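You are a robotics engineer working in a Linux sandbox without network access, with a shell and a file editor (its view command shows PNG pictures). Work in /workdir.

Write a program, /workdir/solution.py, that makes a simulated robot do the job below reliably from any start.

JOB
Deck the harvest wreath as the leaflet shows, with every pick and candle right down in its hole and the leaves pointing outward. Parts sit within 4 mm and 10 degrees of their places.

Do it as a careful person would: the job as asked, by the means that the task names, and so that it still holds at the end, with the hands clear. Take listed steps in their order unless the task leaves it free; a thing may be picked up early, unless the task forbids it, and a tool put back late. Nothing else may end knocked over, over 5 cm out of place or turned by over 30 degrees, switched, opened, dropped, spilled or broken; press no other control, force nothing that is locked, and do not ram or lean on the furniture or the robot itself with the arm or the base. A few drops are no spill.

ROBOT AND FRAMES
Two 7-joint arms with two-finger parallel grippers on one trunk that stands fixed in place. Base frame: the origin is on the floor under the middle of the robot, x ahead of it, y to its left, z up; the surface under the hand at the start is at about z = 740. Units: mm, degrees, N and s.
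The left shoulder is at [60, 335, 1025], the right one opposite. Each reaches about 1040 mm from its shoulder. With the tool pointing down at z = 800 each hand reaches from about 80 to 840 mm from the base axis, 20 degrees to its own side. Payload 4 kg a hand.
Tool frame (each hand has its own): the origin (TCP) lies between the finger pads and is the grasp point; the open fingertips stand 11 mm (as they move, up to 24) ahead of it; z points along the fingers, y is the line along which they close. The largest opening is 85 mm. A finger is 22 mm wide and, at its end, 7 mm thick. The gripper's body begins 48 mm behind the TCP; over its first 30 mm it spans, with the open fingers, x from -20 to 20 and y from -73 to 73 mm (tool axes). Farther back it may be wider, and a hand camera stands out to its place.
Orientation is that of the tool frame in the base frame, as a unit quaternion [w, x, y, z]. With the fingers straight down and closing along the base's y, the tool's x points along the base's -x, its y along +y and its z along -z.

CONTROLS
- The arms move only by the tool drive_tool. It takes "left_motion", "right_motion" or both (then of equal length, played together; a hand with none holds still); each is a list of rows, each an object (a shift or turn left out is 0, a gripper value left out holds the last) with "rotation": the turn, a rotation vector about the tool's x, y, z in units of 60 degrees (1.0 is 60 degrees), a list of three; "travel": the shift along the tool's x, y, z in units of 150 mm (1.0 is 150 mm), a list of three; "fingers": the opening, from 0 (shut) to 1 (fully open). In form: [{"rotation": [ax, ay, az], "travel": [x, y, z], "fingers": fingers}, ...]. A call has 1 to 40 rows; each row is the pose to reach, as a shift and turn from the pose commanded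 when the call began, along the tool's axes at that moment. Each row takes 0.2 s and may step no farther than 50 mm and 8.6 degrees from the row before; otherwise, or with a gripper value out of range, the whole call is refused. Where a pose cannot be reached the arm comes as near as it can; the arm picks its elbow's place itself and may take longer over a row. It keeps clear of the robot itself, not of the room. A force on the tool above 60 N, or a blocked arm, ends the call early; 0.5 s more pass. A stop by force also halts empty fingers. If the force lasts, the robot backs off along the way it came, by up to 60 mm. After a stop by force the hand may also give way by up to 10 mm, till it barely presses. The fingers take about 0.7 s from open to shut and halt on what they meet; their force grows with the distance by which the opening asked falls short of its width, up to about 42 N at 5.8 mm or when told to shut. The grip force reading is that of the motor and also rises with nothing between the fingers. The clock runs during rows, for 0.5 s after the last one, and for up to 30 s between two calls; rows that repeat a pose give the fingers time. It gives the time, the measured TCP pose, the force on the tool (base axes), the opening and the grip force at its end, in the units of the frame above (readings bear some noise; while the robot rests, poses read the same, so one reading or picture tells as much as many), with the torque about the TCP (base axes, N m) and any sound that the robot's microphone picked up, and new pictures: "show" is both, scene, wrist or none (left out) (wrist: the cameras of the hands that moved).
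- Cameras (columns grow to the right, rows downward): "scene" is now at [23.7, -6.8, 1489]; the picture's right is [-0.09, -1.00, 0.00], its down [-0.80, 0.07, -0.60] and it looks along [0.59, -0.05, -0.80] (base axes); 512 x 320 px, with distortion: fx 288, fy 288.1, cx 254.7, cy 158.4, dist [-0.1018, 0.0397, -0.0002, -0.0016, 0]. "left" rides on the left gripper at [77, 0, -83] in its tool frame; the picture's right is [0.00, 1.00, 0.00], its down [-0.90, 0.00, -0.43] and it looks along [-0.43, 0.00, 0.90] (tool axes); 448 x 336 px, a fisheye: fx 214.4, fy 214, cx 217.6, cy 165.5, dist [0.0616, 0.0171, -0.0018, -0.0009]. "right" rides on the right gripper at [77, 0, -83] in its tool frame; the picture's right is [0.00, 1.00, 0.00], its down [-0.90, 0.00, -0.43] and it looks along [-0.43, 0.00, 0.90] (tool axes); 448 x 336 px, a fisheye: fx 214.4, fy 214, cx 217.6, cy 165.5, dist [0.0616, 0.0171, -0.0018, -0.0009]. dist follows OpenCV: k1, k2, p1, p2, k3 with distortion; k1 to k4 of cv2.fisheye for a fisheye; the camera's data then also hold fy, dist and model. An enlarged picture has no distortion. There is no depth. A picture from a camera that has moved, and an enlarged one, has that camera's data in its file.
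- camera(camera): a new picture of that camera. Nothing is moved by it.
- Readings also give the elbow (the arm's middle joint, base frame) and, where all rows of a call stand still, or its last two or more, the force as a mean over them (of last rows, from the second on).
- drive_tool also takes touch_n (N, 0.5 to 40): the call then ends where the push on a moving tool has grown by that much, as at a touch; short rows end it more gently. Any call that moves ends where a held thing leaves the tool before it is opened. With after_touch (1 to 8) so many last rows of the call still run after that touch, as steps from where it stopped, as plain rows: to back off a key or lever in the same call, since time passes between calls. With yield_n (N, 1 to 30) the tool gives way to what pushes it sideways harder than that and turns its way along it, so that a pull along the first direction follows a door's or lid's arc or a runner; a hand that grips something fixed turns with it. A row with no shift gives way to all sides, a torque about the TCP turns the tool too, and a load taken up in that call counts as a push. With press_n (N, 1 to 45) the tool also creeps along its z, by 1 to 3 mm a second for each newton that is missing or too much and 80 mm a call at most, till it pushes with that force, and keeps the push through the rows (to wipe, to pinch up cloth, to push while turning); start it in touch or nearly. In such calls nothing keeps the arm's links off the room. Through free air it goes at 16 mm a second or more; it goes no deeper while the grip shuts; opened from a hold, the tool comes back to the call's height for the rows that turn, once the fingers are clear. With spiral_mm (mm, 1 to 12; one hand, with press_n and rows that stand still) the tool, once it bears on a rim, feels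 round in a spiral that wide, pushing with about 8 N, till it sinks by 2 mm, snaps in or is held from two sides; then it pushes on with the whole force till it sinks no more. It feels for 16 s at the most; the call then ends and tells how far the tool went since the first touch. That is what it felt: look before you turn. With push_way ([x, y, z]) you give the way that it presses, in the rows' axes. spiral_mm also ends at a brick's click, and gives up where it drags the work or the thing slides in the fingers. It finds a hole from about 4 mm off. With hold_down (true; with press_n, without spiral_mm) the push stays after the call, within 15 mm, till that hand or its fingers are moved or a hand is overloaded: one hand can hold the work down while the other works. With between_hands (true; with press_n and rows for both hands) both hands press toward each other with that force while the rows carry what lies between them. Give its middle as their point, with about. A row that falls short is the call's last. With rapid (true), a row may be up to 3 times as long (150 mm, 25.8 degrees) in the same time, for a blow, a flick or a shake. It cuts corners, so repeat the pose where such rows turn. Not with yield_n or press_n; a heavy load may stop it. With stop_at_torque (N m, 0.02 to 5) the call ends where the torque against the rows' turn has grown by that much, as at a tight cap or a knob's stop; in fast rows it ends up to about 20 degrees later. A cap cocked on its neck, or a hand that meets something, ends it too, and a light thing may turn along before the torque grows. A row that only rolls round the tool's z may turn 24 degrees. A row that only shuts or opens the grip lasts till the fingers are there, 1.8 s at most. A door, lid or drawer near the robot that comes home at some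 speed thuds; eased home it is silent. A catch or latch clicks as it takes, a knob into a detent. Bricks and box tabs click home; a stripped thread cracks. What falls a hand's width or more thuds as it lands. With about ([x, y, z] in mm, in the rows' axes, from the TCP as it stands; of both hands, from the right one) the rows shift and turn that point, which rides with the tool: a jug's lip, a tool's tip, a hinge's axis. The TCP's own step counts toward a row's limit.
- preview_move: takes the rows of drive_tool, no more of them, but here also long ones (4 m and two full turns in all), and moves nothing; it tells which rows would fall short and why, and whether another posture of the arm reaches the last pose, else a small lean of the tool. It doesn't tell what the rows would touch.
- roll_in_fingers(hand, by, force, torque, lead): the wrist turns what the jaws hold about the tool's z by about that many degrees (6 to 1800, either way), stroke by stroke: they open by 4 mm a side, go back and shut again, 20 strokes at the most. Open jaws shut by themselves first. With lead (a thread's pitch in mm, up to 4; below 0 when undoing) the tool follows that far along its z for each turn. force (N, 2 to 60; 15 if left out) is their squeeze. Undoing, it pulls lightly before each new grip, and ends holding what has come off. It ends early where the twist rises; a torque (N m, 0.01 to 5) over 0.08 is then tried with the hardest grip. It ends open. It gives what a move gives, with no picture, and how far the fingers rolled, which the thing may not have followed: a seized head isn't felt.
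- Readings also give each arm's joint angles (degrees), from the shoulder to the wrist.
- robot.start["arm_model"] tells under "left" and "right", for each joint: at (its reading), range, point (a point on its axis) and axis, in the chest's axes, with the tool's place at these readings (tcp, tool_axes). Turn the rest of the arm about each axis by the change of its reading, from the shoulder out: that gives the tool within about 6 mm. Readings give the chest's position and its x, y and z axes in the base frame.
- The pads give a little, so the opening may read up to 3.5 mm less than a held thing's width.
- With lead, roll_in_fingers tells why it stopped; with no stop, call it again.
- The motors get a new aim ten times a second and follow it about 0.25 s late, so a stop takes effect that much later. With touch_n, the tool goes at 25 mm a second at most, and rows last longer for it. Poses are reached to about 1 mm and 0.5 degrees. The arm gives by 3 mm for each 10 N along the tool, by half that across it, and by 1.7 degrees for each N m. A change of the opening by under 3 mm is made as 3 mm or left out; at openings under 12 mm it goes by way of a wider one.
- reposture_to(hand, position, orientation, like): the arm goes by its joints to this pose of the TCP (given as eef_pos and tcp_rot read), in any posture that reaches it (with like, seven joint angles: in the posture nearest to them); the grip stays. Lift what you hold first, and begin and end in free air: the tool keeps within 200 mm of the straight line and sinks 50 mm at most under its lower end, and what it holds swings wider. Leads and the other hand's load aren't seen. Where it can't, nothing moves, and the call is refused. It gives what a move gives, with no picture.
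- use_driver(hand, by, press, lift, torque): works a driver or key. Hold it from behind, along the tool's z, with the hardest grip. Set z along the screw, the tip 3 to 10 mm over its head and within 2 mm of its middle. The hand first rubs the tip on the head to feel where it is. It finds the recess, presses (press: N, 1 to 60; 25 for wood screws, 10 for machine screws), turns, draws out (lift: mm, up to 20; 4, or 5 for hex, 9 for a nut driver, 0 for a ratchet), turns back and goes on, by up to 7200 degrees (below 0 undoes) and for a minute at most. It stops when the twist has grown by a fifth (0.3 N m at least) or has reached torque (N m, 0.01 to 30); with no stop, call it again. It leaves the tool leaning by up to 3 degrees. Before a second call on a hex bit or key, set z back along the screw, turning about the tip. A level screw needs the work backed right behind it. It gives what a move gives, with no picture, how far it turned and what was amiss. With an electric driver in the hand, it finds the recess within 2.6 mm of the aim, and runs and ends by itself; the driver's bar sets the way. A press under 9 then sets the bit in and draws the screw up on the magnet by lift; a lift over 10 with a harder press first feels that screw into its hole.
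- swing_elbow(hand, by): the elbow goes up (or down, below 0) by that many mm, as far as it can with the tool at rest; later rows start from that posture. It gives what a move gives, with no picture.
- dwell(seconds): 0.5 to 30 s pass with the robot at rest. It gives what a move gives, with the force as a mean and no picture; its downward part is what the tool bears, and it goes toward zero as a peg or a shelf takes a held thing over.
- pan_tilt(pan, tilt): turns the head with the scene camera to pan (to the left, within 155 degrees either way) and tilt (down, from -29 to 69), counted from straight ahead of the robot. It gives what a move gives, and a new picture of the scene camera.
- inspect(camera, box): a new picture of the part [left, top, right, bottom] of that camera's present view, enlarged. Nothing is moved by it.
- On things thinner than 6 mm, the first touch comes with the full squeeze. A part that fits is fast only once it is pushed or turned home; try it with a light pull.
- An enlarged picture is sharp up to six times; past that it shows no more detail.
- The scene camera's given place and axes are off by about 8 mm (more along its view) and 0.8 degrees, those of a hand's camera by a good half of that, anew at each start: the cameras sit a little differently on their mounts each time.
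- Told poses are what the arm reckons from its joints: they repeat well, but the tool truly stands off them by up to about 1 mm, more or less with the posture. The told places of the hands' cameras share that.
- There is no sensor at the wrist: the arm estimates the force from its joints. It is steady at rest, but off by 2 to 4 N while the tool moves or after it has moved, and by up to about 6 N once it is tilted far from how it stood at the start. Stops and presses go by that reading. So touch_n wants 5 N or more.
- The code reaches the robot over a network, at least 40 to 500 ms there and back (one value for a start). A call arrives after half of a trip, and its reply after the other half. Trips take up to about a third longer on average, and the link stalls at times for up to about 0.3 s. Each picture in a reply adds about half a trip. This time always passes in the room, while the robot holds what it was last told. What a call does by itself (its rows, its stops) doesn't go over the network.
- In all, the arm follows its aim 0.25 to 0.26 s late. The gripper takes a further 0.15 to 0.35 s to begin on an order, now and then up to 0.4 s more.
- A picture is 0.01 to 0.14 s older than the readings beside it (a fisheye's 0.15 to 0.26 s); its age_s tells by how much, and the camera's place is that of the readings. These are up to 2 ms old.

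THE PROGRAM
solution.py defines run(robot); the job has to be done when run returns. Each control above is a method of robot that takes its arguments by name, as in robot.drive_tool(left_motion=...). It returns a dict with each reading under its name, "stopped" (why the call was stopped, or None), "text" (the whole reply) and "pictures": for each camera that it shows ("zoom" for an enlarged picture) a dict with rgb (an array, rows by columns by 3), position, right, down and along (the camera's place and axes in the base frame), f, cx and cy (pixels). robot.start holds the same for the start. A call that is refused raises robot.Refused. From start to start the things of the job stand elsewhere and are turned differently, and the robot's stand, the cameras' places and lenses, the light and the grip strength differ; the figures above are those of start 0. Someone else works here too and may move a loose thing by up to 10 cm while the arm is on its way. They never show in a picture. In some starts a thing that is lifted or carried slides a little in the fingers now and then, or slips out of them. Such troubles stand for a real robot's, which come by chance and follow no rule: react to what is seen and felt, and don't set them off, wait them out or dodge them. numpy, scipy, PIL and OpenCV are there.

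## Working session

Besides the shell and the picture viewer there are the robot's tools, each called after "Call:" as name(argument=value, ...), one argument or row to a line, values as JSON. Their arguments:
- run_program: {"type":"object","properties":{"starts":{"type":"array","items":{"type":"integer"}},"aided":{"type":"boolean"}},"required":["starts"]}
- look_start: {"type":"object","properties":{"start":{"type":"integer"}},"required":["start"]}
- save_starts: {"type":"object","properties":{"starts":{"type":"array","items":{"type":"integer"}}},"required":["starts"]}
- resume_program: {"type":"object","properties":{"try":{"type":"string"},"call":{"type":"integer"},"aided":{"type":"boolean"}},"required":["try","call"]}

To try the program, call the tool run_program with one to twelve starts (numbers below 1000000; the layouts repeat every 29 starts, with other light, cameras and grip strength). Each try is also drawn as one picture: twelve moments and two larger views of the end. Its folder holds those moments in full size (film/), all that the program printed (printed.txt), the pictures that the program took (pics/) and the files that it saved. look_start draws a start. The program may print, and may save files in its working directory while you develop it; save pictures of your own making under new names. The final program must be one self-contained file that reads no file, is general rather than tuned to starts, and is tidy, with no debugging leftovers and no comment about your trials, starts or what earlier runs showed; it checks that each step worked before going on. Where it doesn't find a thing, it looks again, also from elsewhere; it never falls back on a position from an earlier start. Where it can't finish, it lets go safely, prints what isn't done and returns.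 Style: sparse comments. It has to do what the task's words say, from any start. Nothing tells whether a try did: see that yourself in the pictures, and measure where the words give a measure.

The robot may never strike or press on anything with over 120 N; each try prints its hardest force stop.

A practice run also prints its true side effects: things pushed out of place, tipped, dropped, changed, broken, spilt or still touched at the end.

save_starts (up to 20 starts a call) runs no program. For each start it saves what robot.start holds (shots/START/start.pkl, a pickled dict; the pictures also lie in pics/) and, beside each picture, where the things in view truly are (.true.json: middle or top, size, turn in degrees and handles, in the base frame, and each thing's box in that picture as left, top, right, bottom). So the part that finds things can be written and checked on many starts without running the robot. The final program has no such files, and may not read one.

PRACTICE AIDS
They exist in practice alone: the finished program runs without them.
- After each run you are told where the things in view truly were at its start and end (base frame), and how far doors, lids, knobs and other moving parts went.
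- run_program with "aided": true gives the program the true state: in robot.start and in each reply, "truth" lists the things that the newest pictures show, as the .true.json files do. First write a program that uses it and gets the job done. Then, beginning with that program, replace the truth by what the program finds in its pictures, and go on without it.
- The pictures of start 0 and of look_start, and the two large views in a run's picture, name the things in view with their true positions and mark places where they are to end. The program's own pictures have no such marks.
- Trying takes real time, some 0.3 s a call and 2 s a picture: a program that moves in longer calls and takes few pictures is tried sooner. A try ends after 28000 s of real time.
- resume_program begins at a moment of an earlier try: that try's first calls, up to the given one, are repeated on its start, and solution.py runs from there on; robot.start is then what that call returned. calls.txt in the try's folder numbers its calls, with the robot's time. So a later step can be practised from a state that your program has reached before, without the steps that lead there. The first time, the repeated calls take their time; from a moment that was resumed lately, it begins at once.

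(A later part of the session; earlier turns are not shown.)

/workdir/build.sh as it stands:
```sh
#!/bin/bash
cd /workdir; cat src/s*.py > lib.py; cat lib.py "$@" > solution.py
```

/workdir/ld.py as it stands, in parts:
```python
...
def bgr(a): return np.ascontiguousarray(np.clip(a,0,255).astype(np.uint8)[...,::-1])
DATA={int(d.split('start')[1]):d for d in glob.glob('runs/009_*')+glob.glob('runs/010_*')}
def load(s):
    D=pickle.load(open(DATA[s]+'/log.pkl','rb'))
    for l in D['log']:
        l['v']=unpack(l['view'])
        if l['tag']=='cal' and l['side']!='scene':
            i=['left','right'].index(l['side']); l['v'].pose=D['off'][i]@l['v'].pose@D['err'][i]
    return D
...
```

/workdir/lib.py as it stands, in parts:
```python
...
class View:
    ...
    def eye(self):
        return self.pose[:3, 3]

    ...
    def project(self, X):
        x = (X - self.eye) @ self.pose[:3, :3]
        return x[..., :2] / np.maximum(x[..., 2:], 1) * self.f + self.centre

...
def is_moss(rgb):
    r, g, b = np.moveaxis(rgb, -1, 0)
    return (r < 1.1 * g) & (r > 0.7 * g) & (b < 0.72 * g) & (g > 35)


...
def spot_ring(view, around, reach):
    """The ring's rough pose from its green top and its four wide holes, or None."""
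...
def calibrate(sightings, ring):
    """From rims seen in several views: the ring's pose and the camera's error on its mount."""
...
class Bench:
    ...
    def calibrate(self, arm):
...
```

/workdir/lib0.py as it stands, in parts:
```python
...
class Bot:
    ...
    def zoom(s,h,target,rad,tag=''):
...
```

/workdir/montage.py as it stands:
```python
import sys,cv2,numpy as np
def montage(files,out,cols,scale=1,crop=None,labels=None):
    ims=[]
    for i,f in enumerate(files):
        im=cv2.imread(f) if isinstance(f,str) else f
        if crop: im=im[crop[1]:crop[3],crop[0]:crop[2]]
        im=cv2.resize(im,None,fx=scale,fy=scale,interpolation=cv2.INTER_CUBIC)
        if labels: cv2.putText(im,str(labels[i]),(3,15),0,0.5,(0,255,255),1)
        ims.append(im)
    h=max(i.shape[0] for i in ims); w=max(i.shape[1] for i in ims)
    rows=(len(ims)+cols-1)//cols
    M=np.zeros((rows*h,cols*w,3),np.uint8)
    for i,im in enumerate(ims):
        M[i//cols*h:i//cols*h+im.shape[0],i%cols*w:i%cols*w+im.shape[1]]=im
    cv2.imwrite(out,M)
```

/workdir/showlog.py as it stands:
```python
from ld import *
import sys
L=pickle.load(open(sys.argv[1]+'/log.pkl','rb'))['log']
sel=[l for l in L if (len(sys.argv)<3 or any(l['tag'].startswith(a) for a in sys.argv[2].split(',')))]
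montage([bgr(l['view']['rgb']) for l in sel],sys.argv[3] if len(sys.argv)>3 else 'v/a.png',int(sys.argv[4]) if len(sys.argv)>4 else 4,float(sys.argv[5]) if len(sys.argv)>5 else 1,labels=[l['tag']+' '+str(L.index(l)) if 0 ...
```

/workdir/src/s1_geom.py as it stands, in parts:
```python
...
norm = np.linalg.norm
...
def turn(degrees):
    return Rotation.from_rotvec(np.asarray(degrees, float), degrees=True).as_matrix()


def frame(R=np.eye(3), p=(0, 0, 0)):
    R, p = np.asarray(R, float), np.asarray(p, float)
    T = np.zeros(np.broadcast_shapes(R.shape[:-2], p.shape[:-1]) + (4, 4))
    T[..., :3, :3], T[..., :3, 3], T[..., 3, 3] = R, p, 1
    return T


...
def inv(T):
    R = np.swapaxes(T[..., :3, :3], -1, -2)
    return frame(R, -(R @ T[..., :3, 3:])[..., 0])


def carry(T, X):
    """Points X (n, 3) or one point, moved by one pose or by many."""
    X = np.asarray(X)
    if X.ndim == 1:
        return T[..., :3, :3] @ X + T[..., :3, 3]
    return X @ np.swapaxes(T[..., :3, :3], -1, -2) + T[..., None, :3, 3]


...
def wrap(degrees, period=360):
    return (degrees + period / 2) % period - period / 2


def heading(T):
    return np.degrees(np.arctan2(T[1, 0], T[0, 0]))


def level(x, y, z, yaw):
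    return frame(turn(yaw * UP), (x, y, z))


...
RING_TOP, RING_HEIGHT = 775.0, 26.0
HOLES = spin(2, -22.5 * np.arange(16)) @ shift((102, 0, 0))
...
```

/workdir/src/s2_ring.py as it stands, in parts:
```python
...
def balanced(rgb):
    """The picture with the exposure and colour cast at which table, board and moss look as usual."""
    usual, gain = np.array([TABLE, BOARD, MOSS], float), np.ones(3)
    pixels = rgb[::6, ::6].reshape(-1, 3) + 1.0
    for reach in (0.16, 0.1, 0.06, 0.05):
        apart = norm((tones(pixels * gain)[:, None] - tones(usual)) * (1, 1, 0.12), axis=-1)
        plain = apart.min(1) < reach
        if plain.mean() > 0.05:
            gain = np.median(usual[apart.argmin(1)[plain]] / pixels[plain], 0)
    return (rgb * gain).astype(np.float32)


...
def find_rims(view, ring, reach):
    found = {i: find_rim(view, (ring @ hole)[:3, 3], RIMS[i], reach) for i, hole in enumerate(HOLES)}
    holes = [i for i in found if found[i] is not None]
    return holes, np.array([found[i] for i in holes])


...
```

View /workdir/v/a.png

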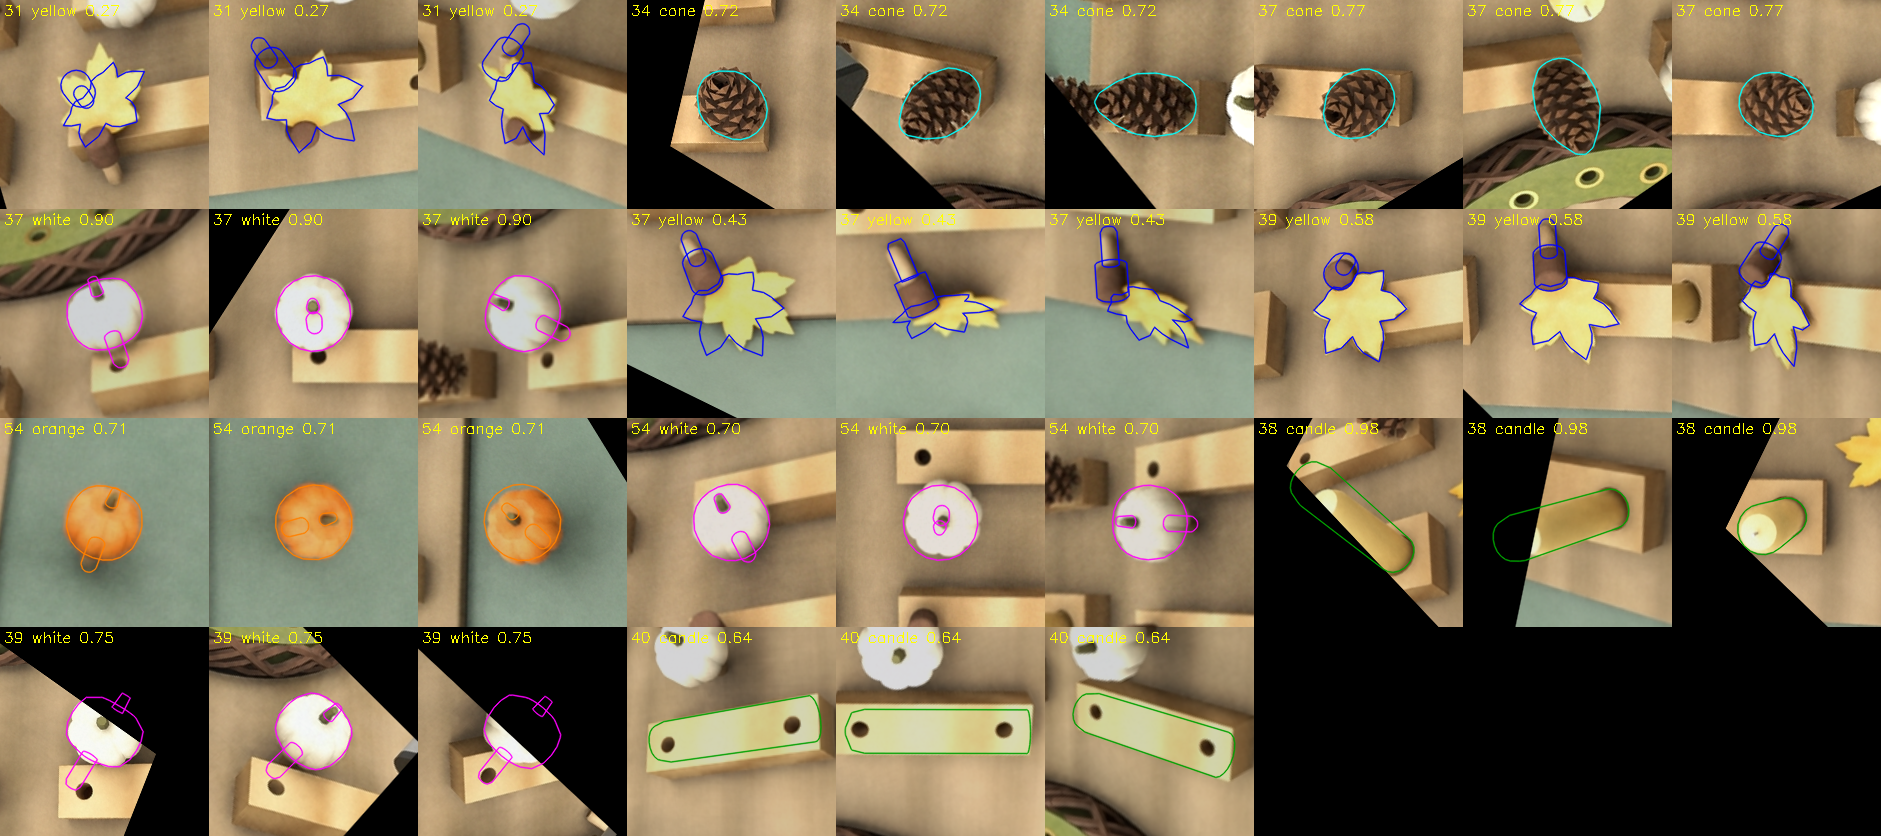

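```bash
cd /workdir; python3 - <<'EOF'
s=open('src/s2_ring.py').read()
s=s.replace('''    """The picture with the exposure and colour cast at which table, board and moss look as usual."""''','''    """The picture without its colour cast, judged by the table, the board and the moss."""''')
s=s.replace("    return (rgb * gain).astype(np.float32)","    return (rgb * (1 + (gain / gain.mean() - 1) * (1 - (rgb / 255) ** 6))).astype(np.float32)")
open('src/s2_ring.py','w').write(s)
EOF
./build.sh; cat > t.py <<'EOF'
from ld import *
np.set_printoptions(precision=2,suppress=True,linewidth=200)
for s in (54,37,51,29):
    D=load(s); ring=D['ring']
    for side in('left','right'):
        print(s,side,D['err'][side=='right'][:3,3])
        for l in D['log']:
            if l['side']!=side: continue
            v=l['v']; h,c=find_rims(v,ring,5)
            if len(h)<3: continue
            P=(ring@HOLES[h])[:,:3,3]; d=c-P; Pc=P-P.mean(0)
            sc=(Pc*(d-d.mean(0))).sum()/(Pc**2).sum()
            print('   ',l['tag'],len(h),'shift',d.mean(0)[:2],'scale %.2f%%'%(100*sc),'eye',(v.eye-ring[:3,3]).round(),'t %.1f'%l['t'])
EOF
python3 t.py
```

```text
54 left [ 1.97  0.8  12.26]
    cal 16 shift [ 3.4  -0.73] scale 0.52% eye [-124.   68.  246.] t 6.6
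    cal 16 shift [ 0.26 -0.25] scale 0.22% eye [ 77. 124. 244.] t 14.0
    cal 16 shift [-0.21 -0.03] scale -0.18% eye [ -75. -142.  243.] t 25.0
    cal 16 shift [ 0.51 -1.87] scale 0.15% eye [  4.  73. 276.] t 29.2
    tile left 0 3 shift [ 3.5  -5.62] scale 0.82% eye [-121.  411.  246.] t 86.5
    tile left 1 4 shift [ 1.16 -0.48] scale 0.07% eye [ 79. 380. 247.] t 109.2
54 right [-3.79 -0.32 -3.79]
    cal 16 shift [0.29 0.07] scale 0.10% eye [-138.  -93.  257.] t 36.2
    cal 16 shift [ 0.16 -0.18] scale 0.09% eye [-83. 129. 258.] t 43.0
    cal 16 shift [ 0.09 -0.12] scale -0.03% eye [  85. -146.  259.] t 50.7
    cal 16 shift [0.28 0.29] scale -0.13% eye [ 63.  59. 290.] t 55.1
    tile right 0 8 shift [-0.11 -1.59] scale -0.45% eye [-204. -406.  246.] t 64.4
37 left [-0.65  0.7   2.24]
    cal 16 shift [ 0.03 -0.03] scale 0.05% eye [-74. 145. 252.] t 7.7
    cal 16 shift [0.3  0.13] scale 0.10% eye [-132.  -70.  252.] t 17.5
    cal 16 shift [-0.03 -0.05] scale -0.02% eye [ 67.  70. 284.] t 22.2
    cal 16 shift [ 0.24 -0.16] scale -0.06% eye [  4. -80. 283.] t 26.9
    tile left 0 3 shift [-0.4  -0.49] scale -0.27% eye [-119.  428.  246.] t 95.3
    tile left 0 3 shift [ 0.31 -0.36] scale -0.52% eye [-285.  263.  246.] t 109.3
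    tile left 1 5 shift [-0.93 -0.11] scale 0.11% eye [ 80. 396. 247.] t 118.6
37 right [-1.89 -0.65 -1.57]
    cal 16 shift [-0.02 -0.23] scale -0.06% eye [-134.  -73.  254.] t 35.6
    cal 16 shift [0.1  0.14] scale -0.00% eye [  83. -129.  256.] t 42.7
    cal 16 shift [-0.19 -0.18] scale 0.08% eye [-76. 148. 254.] t 51.2
    cal 16 shift [-0.11 -0.1 ] scale 0.00% eye [  6.   9. 301.] t 56.3
    tile right 1 6 shift [ 0.4  -0.18] scale -0.13% eye [  78. -381.  246.] t 87.3
51 left [ -3.23  -0.66 -10.68]
    cal 16 shift [-0.19  0.63] scale -0.18% eye [-99. 130. 263.] t 8.6
    cal 16 shift [0.5  0.28] scale 0.18% eye [-154.  -96.  262.] t 21.6
    cal 16 shift [-0.05 -0.06] scale -0.02% eye [ 56.  56. 295.] t 27.4
    cal 16 shift [0.22 0.1 ] scale 0.03% eye [-101.   -9.  297.] t 32.9
    tile left 0 4 shift [0.57 0.98] scale -0.75% eye [-137.  409.  248.] t 106.5
    tile left 1 3 shift [ 0.24 -0.16] scale -0.14% eye [127. 279. 280.] t 133.8
51 right [ 1.1   0.52 -2.35]
    cal 16 shift [-0.26  0.1 ] scale -0.05% eye [ -91. -148.  255.] t 38.0
    cal 16 shift [ 0.24 -0.21] scale -0.03% eye [ 51.  53. 288.] t 50.6
    cal 16 shift [0.23 0.27] scale 0.01% eye [-151.   70.  256.] t 59.5
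    cal 16 shift [-0.48  0.23] scale 0.21% eye [  66. -149.  255.] t 66.5
    tile right 0 7 shift [-0.64  0.92] scale 0.08% eye [-280. -347.  247.] t 84.7
    tile right 1 4 shift [-0.32  0.77] scale 0.24% eye [ -81. -316.  247.] t 89.6
    tile right 1 4 shift [-1.2  -0.12] scale -0.04% eye [ 143. -376.  247.] t 101.6
29 left [ 1.5  -5.52 -6.98]
    cal 16 shift [-0.09  0.01] scale -0.06% eye [-82. 143. 257.] t 7.5
    cal 16 shift [-0.06  0.28] scale 0.08% eye [  4. -92. 289.] t 15.1
    cal 16 shift [0.08 0.24] scale -0.05% eye [ 76.  67. 290.] t 22.1
    cal 16 shift [ 0.1  -0.05] scale 0.04% eye [-151.    7.  262.] t 31.2
    tile left 0 3 shift [-0.95  0.86] scale 0.18% eye [-119.  425.  247.] t 97.0
    tile left 0 4 shift [-0.62  0.01] scale -0.04% eye [-284.  260.  247.] t 111.6
    tile left 1 5 shift [-0.01  1.3 ] scale -0.55% eye [ 81. 395. 247.] t 121.5
29 right [-2.08  0.66  6.76]
    cal 16 shift [0.22 0.71] scale 0.20% eye [ -72. -131.  248.] t 38.1
    cal 16 shift [-0.08  0.18] scale -0.12% eye [  4.  90. 281.] t 45.6
    cal 16 shift [-0.01  0.36] scale 0.11% eye [ 65. -55. 281.] t 52.7
    cal 16 shift [-0.31  0.17] scale -0.08% eye [-152.    7.  248.] t 66.4
    tile right 0 6 shift [-0.62  0.36] scale -0.30% eye [-262. -332.  247.] t 79.4
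    tile right 1 4 shift [-0.28  0.07] scale 0.18% eye [  -3. -363.  246.] t 84.8
    tile right 1 3 shift [-1.02  0.29] scale 0.48% eye [ 145. -286.  280.] t 93.3
```

```bash
cd /workdir; grep -n "" runs/010_start54/calls.txt | head -18; cat > t.py <<'EOF'
from ld import *
np.set_printoptions(precision=2,suppress=True,linewidth=200)
for s in (54,):
    D=pickle.load(open(DATA[s]+'/log.pkl','rb'))
    fs=sorted(glob.glob(DATA[s]+'/pics/*zoom.json'))
    for l,f in zip(D['log'],fs):
        if l['side']=='scene': continue
        j=json.load(open(f)); print(l['side'],l['tag'],carry(inv(l['tool']),(l['view']['pose']@inv(l['error']))[:3,3]),j['age_s'],j['f'],j['cx'],j['cy'],carry(inv(l['tool'])[:,:]*np.r_[1,1,1,0],np.array(j['along'])))
EOF
python3 t.py; python3 showlog.py runs/010_start54 cal v/a.png 5 0.7
```

```text
1:1 0.1 s inspect
2:2 1.9 s drive_tool
3:3 3.6 s drive_tool
4:4 5.5 s reposture_to
5:5 6.6 s dwell
6:6 6.6 s inspect
7:7 13.0 s reposture_to
8:8 14.0 s dwell
9:9 14.1 s inspect
10:10 17.8 s reposture_to
11:11 22.9 s reposture_to
12:12 23.9 s reposture_to
13:13 25.0 s dwell
14:14 25.0 s inspect
15:15 28.1 s reposture_to
16:16 29.2 s dwell
17:17 29.2 s inspect
18:18 32.7 s reposture_to
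left cal [ 76.5   -0.25 -83.56] 0.246 409.0 224.1 344.3 [-0.43  0.    0.9 ]
left cal [ 77.2    0.25 -83.2 ] 0.235 409.0 224.1 344.3 [-0.43 -0.    0.9 ]
left cal [ 77.23   0.29 -83.59] 0.217 409.0 224.1 344.3 [-0.43 -0.    0.9 ]
left cal [ 76.74   0.39 -83.09] 0.22 409.0 221.4 344.5 [-0.43  0.    0.9 ]
right cal [ 77.72   0.08 -83.19] 0.182 409.8 224.1 342.0 [-0.43  0.    0.9 ]
right cal [ 77.35  -0.76 -83.52] 0.164 409.0 221.4 343.3 [-0.43  0.    0.9 ]
right cal [ 76.03   0.33 -83.06] 0.153 409.0 224.1 344.3 [-0.43  0.    0.9 ]
right cal [ 76.3   -0.9  -83.34] 0.183 409.0 224.1 344.3 [-0.43  0.    0.9 ]
right tile right 0 [ 76.19   0.43 -82.87] 0.17 409.0 224.1 343.2 [-0.43  0.    0.9 ]
right tile right 0 [ 77.18   0.65 -83.24] 0.174 406.5 222.7 343.8 [-0.43  0.    0.9 ]
right tile right 0 [ 76.71  -0.87 -83.54] 0.176 409.0 224.1 344.3 [-0.43  0.    0.9 ]
right tile right 1 [ 76.33  -0.01 -83.59] 0.162 504.4 222.7 361.1 [-0.43  0.    0.9 ]
right tile right 1 [ 76.5    0.45 -83.27] 0.152 505.0 222.7 358.3 [-0.43  0.    0.9 ]
right tile right 1 [ 75.87   0.35 -83.02] 0.158 503.4 222.5 363.9 [-0.43  0.    0.9 ]
left tile left 0 [ 76.52  -0.35 -83.39] 0.244 409.0 224.1 343.2 [-0.43  0.    0.9 ]
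left tile left 0 [ 76.68   0.33 -83.3 ] 0.244 409.0 224.1 344.3 [-0.43  0.    0.9 ]
left tile left 0 [ 77.22  -0.42 -83.13] 0.242 409.8 221.4 342.1 [-0.43 -0.    0.9 ]
left tile left 1 [ 76.96  -0.45 -83.37] 0.245 499.9 224.1 362.9 [-0.43 -0.    0.9 ]
left tile left 1 [ 77.46   0.01 -83.19] 0.218 500.9 224.2 360.2 [-0.43 -0.    0.9 ]
left tile left 1 [ 77.32  -0.09 -83.73] 0.246 504.4 222.7 361.1 [-0.43  0.    0.9 ]
```

```bash
cd /workdir; cat > t.py <<'EOF'
from ld import *
np.set_printoptions(precision=2,suppress=True,linewidth=200)
for s in sorted(DATA):
    D=pickle.load(open(DATA[s]+'/log.pkl','rb')); D2=load(s)
    for side in ('left','right'):
        L=[l for l in D['log'] if l['side']==side]
        M=np.array([inv(l['tool'])@l['view']['pose']@inv(l['error']) for l in L])
        r=Rotation.from_matrix(M[:,:3,:3]); r=(r*r.mean().inv()).as_rotvec(degrees=True)
        res=[]
        for l in D2['log']:
            if l['side']==side:
                v=l['v']; h,c=find_rims(v,D['ring'],5)
                if len(h)>=3: res.append(norm((c-(D['ring']@HOLES[h])[:,:3,3]).mean(0)))
        print(s,side,'pos sd',M[:,:3,3].std(0),'rot sd',r.std(0),'res',np.round(res,1))
EOF
python3 t.py
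```

```text
29 left pos sd [0.33 0.28 0.16] rot sd [0.08 0.06 0.07] res [0.1 0.3 0.3 0.1 1.3 0.6 1.3]
29 right pos sd [0.49 0.52 0.27] rot sd [0.09 0.08 0.05] res [0.7 0.2 0.4 0.4 0.7 0.3 1.1]
30 left pos sd [0.28 0.26 0.23] rot sd [0.05 0.04 0.07] res [0.2 0.1 0.1 0.  2.  0.7]
30 right pos sd [0.61 0.63 0.24] rot sd [0.05 0.03 0.05] res [0.2 0.1 0.2 0.2 0.7 0.6 0.4]
31 left pos sd [0.2  0.32 0.2 ] rot sd [0.06 0.07 0.03] res [0.3 0.1 0.3 0.3]
31 right pos sd [0.6  0.45 0.25] rot sd [0.03 0.07 0.06] res [0.1 0.4 0.3 0.3 0.7 0.6 0.5]
32 left pos sd [0.26 0.3  0.14] rot sd [0.07 0.05 0.05] res [0.4 0.1 0.6 0.2 0.3 0.6 0.9]
32 right pos sd [0.58 0.61 0.28] rot sd [0.07 0.07 0.06] res [0.3 0.5 0.6 0.5 0.7 0.1 0.6]
33 left pos sd [0.23 0.31 0.18] rot sd [0.11 0.1  0.05] res [0.5 0.2 0.4 0.5 0.8 0.1]
33 right pos sd [0.48 0.59 0.4 ] rot sd [0.08 0.08 0.07] res [0.1 0.2 0.2 0.4 0.8]
34 left pos sd [0.32 0.27 0.11] rot sd [0.06 0.07 0.06] res [0.3 0.1 0.1 0.1 0.8]
34 right pos sd [0.56 0.62 0.29] rot sd [0.06 0.06 0.05] res [0.2 0.  0.1 0.  0.6]
35 left pos sd [0.33 0.18 0.21] rot sd [0.05 0.05 0.05] res [0.1 0.2 0.2 0.2 0.8 0.5]
35 right pos sd [0.33 0.36 0.26] rot sd [0.06 0.06 0.07] res [0.1 0.1 0.1 0.1 0.2 0.4 0.8]
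37 left pos sd [0.2  0.38 0.21] rot sd [0.06 0.06 0.04] res [0.  0.3 0.1 0.3 0.6 0.5 0.9]
37 right pos sd [0.64 0.64 0.22] rot sd [0.1  0.09 0.04] res [0.2 0.2 0.3 0.1 0.4]
38 left pos sd [0.21 0.28 0.17] rot sd [0.05 0.05 0.04] res [0.4 0.1 0.4 0.2 0.5 0.3]
38 right pos sd [0.38 0.26 0.18] rot sd [0.05 0.04 0.05] res [0.2 0.4 0.2 0.2 0.5 0.7]
39 left pos sd [0.33 0.31 0.13] rot sd [0.04 0.08 0.05] res [0.9 0.3 0.6 0.1 1.3 0.7]
39 right pos sd [0.51 0.51 0.26] rot sd [0.06 0.07 0.07] res [0.1 0.2 0.1 0.1 0.5 0.3]
40 left pos sd [0.24 0.3  0.1 ] rot sd [0.08 0.07 0.04] res [0.6 0.7 0.5 0.6 1.9]
40 right pos sd [0.38 0.43 0.19] rot sd [0.07 0.05 0.05] res [0.6 0.3 0.7 0.3 1.3 1.  0.6 0.9]
51 left pos sd [0.17 0.29 0.16] rot sd [0.05 0.07 0.04] res [0.7 0.6 0.1 0.2 1.1 0.3]
51 right pos sd [0.34 0.4  0.27] rot sd [0.05 0.07 0.03] res [0.3 0.3 0.4 0.5 1.1 0.8 1.2]
54 left pos sd [0.33 0.31 0.2 ] rot sd [0.07 0.09 0.06] res [3.5 0.4 0.2 1.9 6.6 1.3]
54 right pos sd [0.58 0.57 0.23] rot sd [0.05 0.08 0.06] res [0.3 0.2 0.2 0.4 1.6]
56 left pos sd [0.19 0.33 0.2 ] rot sd [0.04 0.04 0.04] res [0.3 0.3 0.3 0.3 0.8 0.6 0.9]
56 right pos sd [0.42 0.35 0.25] rot sd [0.06 0.05 0.06] res [0.3 0.1 0.2 0.1 0.4 0.5 0.4]
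```

```bash
cd /workdir; cat > t.py <<'EOF'
from ld import *
np.set_printoptions(precision=2,suppress=True,linewidth=200)
for s in (29,30,37,54):
    D=pickle.load(open(DATA[s]+'/log.pkl','rb'))
    for side in ('left','right'):
        L=[l for l in D['log'] if l['side']==side]
        A=np.concatenate([np.c_[l['tool'][:3,:3],np.eye(3)] for l in L]); b=np.concatenate([(l['view']['pose']@inv(l['error']))[:3,3]-l['tool'][:3,3] for l in L])
        x=np.linalg.lstsq(A,b,rcond=None)[0]; print(s,side,x,'res',(A@x-b).std())
def calibrate2(sightings, ring, w):
    def unpack(x): return level(*x[:4]), frame(turn(x[7:]), x[4:7])
    def misses(x):
        posed, error = unpack(x)
        out = [0.6 * (x[2] - RING_TOP), w*0.12 * x[4:7], w*1.2 * x[7:]]
        for view, holes, uv in sightings:
            seen = carry(inv(view.pose @ error), (posed @ HOLES[holes])[:, :3, 3])
            miss = seen[:, :2] - (uv - view.centre) / view.f * seen[:, 2:]
            out += [3 * (miss - miss.mean(0)).ravel(), 2 * miss.mean(0)]
        return np.hstack(out)
    r=least_squares(misses, np.r_[ring[:3, 3], heading(ring), np.zeros(6)]); return r.x,r.cost
for s in (54,40,39):
  D=pickle.load(open(DATA[s]+'/log.pkl','rb'))
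  for side in ('left','right'):
    S=[]
    for l in D['log']:
        if l['side']==side and l['tag']=='cal':
            v=unpack(l['view']); r=spot_ring(v,D['ring'][:3,3],40); h,c=find_rims(v,r,6); S.append((v,h,v.project(c)))
    for w in (1,0.05): print(s,side,w,*calibrate2(S,D['ring'],w))
    r,e=calibrate(S,D['ring']); print('   soft',r[:3,3],e[:3,3],Rotation.from_matrix(e[:3,:3]).as_rotvec(degrees=True))
EOF
python3 t.py
```

```text
29 left [ 76.83   0.08 -82.89   0.25   0.06   0.57] res 0.14105310477926797
29 right [ 76.88  -0.12 -82.97  -0.14  -0.78   0.24] res 0.13628401962067835
30 left [ 76.93  -0.04 -82.97  -0.42   0.18   0.53] res 0.1478974800297716
30 right [ 76.94  -0.03 -83.16   0.82   0.41   0.14] res 0.13667785734296095
37 left [ 76.94  -0.03 -83.33   0.09  -0.42   0.16] res 0.12987093541461575
37 right [ 76.89   0.11 -83.08  -0.93   0.2    0.18] res 0.15145511836974723
54 left [ 76.91  -0.09 -83.23   0.03  -0.38   0.21] res 0.16646015359190183
54 right [ 76.94  -0.1  -82.79  -0.89   0.14   0.41] res 0.14475273850699058
54 left 1 [602.03 -61.39 773.29  -4.35 -38.57 -13.65  17.59  -2.25   7.7    2.79] 37817.058799290855
54 left 0.05 [602.1  -61.36 773.13  -4.4  -39.07 -13.86  17.79  -2.26   7.77   2.87] 37750.2429608116
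   soft [603.86 -65.38 775.3 ] [ 1.55  0.08 11.89] [0.18 0.49 0.05]
54 right 1 [605.53 -65.04 774.5   -0.15  -3.79  -0.3   -3.8   -0.1   -0.1    0.13] 5.486861381254004
54 right 0.05 [605.53 -65.05 774.54  -0.16  -3.77  -0.28  -3.83  -0.1   -0.1    0.15] 5.2501382487932196
   soft [605.53 -65.04 774.51] [-3.76 -0.32 -3.8 ] [-0.11 -0.11  0.15]
40 left 1 [613.34 -61.66 776.35  -0.8    2.03   0.57   4.2    0.21  -0.06   0.69] 21.11717430704054
40 left 0.05 [613.34 -61.66 776.33  -0.82   2.04   0.58   4.22   0.21  -0.07   0.71] 20.57298233054756
   soft [613.37 -61.7  776.35] [2.14 0.58 4.21] [ 0.21 -0.09  0.73]
40 right 1 [611.83 -60.96 775.83  -0.47  -1.05   3.22   2.71   0.02   0.2    0.16] 5.351638232937773
40 right 0.05 [611.82 -60.96 775.83  -0.47  -1.07   3.24   2.72   0.03   0.2    0.17] 5.168334450390831
   soft [611.88 -60.91 775.92] [-0.98  3.16  2.63] [0.02 0.19 0.17]
39 left 1 [667.43 -25.75 775.22   4.64  -4.24   2.36  -3.99  -0.09   0.39   0.25] 8.096140616477019
39 left 0.05 [667.43 -25.75 775.24   4.63  -4.28   2.37  -4.    -0.09   0.39   0.26] 7.650348067194635
   soft [667.34 -25.79 775.09] [-4.12  2.38 -3.88] [-0.09  0.38  0.25]
39 right 1 [666.28 -26.88 775.32   4.59   4.75  -1.37  -5.49  -0.37  -0.52  -0.04] 2.699759561422751
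39 right 0.05 [666.29 -26.89 775.34   4.56   4.84  -1.4   -5.51  -0.37  -0.54  -0.02] 2.0044503024474944
   soft [666.28 -26.88 775.32] [ 4.78 -1.38 -5.49] [-0.37 -0.53 -0.03]
```

```bash
cd /workdir; cat > t.py <<'EOF'
from ld import *
np.set_printoptions(precision=2,suppress=True,linewidth=200)
ims=[]
for s in sorted(DATA):
  D=pickle.load(open(DATA[s]+'/log.pkl','rb'))
  o=[]
  for l in D['log']:
        if l['tag']=='cal' or l['side']=='scene':
            v=unpack(l['view']); r=spot_ring(v,D['ring'][:3,3],40 if l['side']!='scene' else 300)
            h,c=find_rims(v,r,6) if l['side']!='scene' else ([],0); o.append((round(wrap(heading(r)-heading(D['ring']),90)),len(h)))
            if abs(o[-1][0])>3: ims.append(bgr(v.rgb)); ims.append(bgr(is_moss(v.rgb)[...,None]*np.ones(3)*255))
  print(s,o)
montage(ims,'v/a.png',4)
EOF
python3 t.py
```

```text
29 [(0, 0), (-1, 16), (-1, 16), (-1, 16), (-1, 16), (0, 16), (0, 16), (0, 16), (0, 16), (-1, 0)]
30 [(-1, 0), (0, 16), (0, 16), (0, 16), (0, 16), (0, 16), (0, 16), (-1, 16), (-1, 16), (-1, 0)]
31 [(0, 0), (0, 16), (0, 16), (0, 16), (0, 16), (-1, 16), (-1, 16), (-1, 16), (-1, 16), (0, 0)]
32 [(-1, 0), (0, 16), (0, 16), (0, 16), (0, 16), (0, 16), (0, 16), (0, 15), (0, 15), (-1, 0)]
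33 [(0, 0), (1, 16), (1, 16), (1, 16), (1, 16), (0, 15), (0, 15), (0, 16), (0, 16), (0, 0)]
34 [(-1, 0), (0, 16), (0, 16), (0, 16), (0, 16), (1, 16), (0, 15), (1, 15), (0, 16), (0, 0)]
35 [(0, 0), (0, 16), (0, 16), (0, 16), (0, 16), (1, 16), (1, 16), (0, 16), (1, 16), (0, 0)]
37 [(-1, 0), (0, 16), (0, 16), (0, 16), (0, 16), (0, 16), (0, 16), (0, 16), (0, 16), (0, 0)]
38 [(-1, 0), (0, 16), (0, 16), (0, 16), (1, 16), (0, 16), (0, 16), (0, 16), (0, 16), (-1, 0)]
39 [(-1, 0), (0, 16), (0, 16), (0, 16), (0, 16), (0, 16), (1, 16), (0, 16), (0, 16), (-2, 0)]
40 [(1, 0), (0, 16), (1, 15), (1, 16), (1, 16), (0, 16), (0, 16), (0, 16), (0, 16), (1, 0)]
51 [(-2, 0), (0, 16), (0, 16), (0, 16), (0, 16), (0, 16), (0, 16), (0, 16), (-1, 16), (0, 0)]
54 [(0, 0), (-21, 8), (0, 14), (0, 12), (-2, 16), (0, 16), (0, 16), (0, 16), (0, 16), (0, 0)]
56 [(-1, 0), (0, 16), (0, 16), (0, 16), (0, 16), (0, 16), (0, 16), (0, 16), (0, 16), (0, 0)]
```

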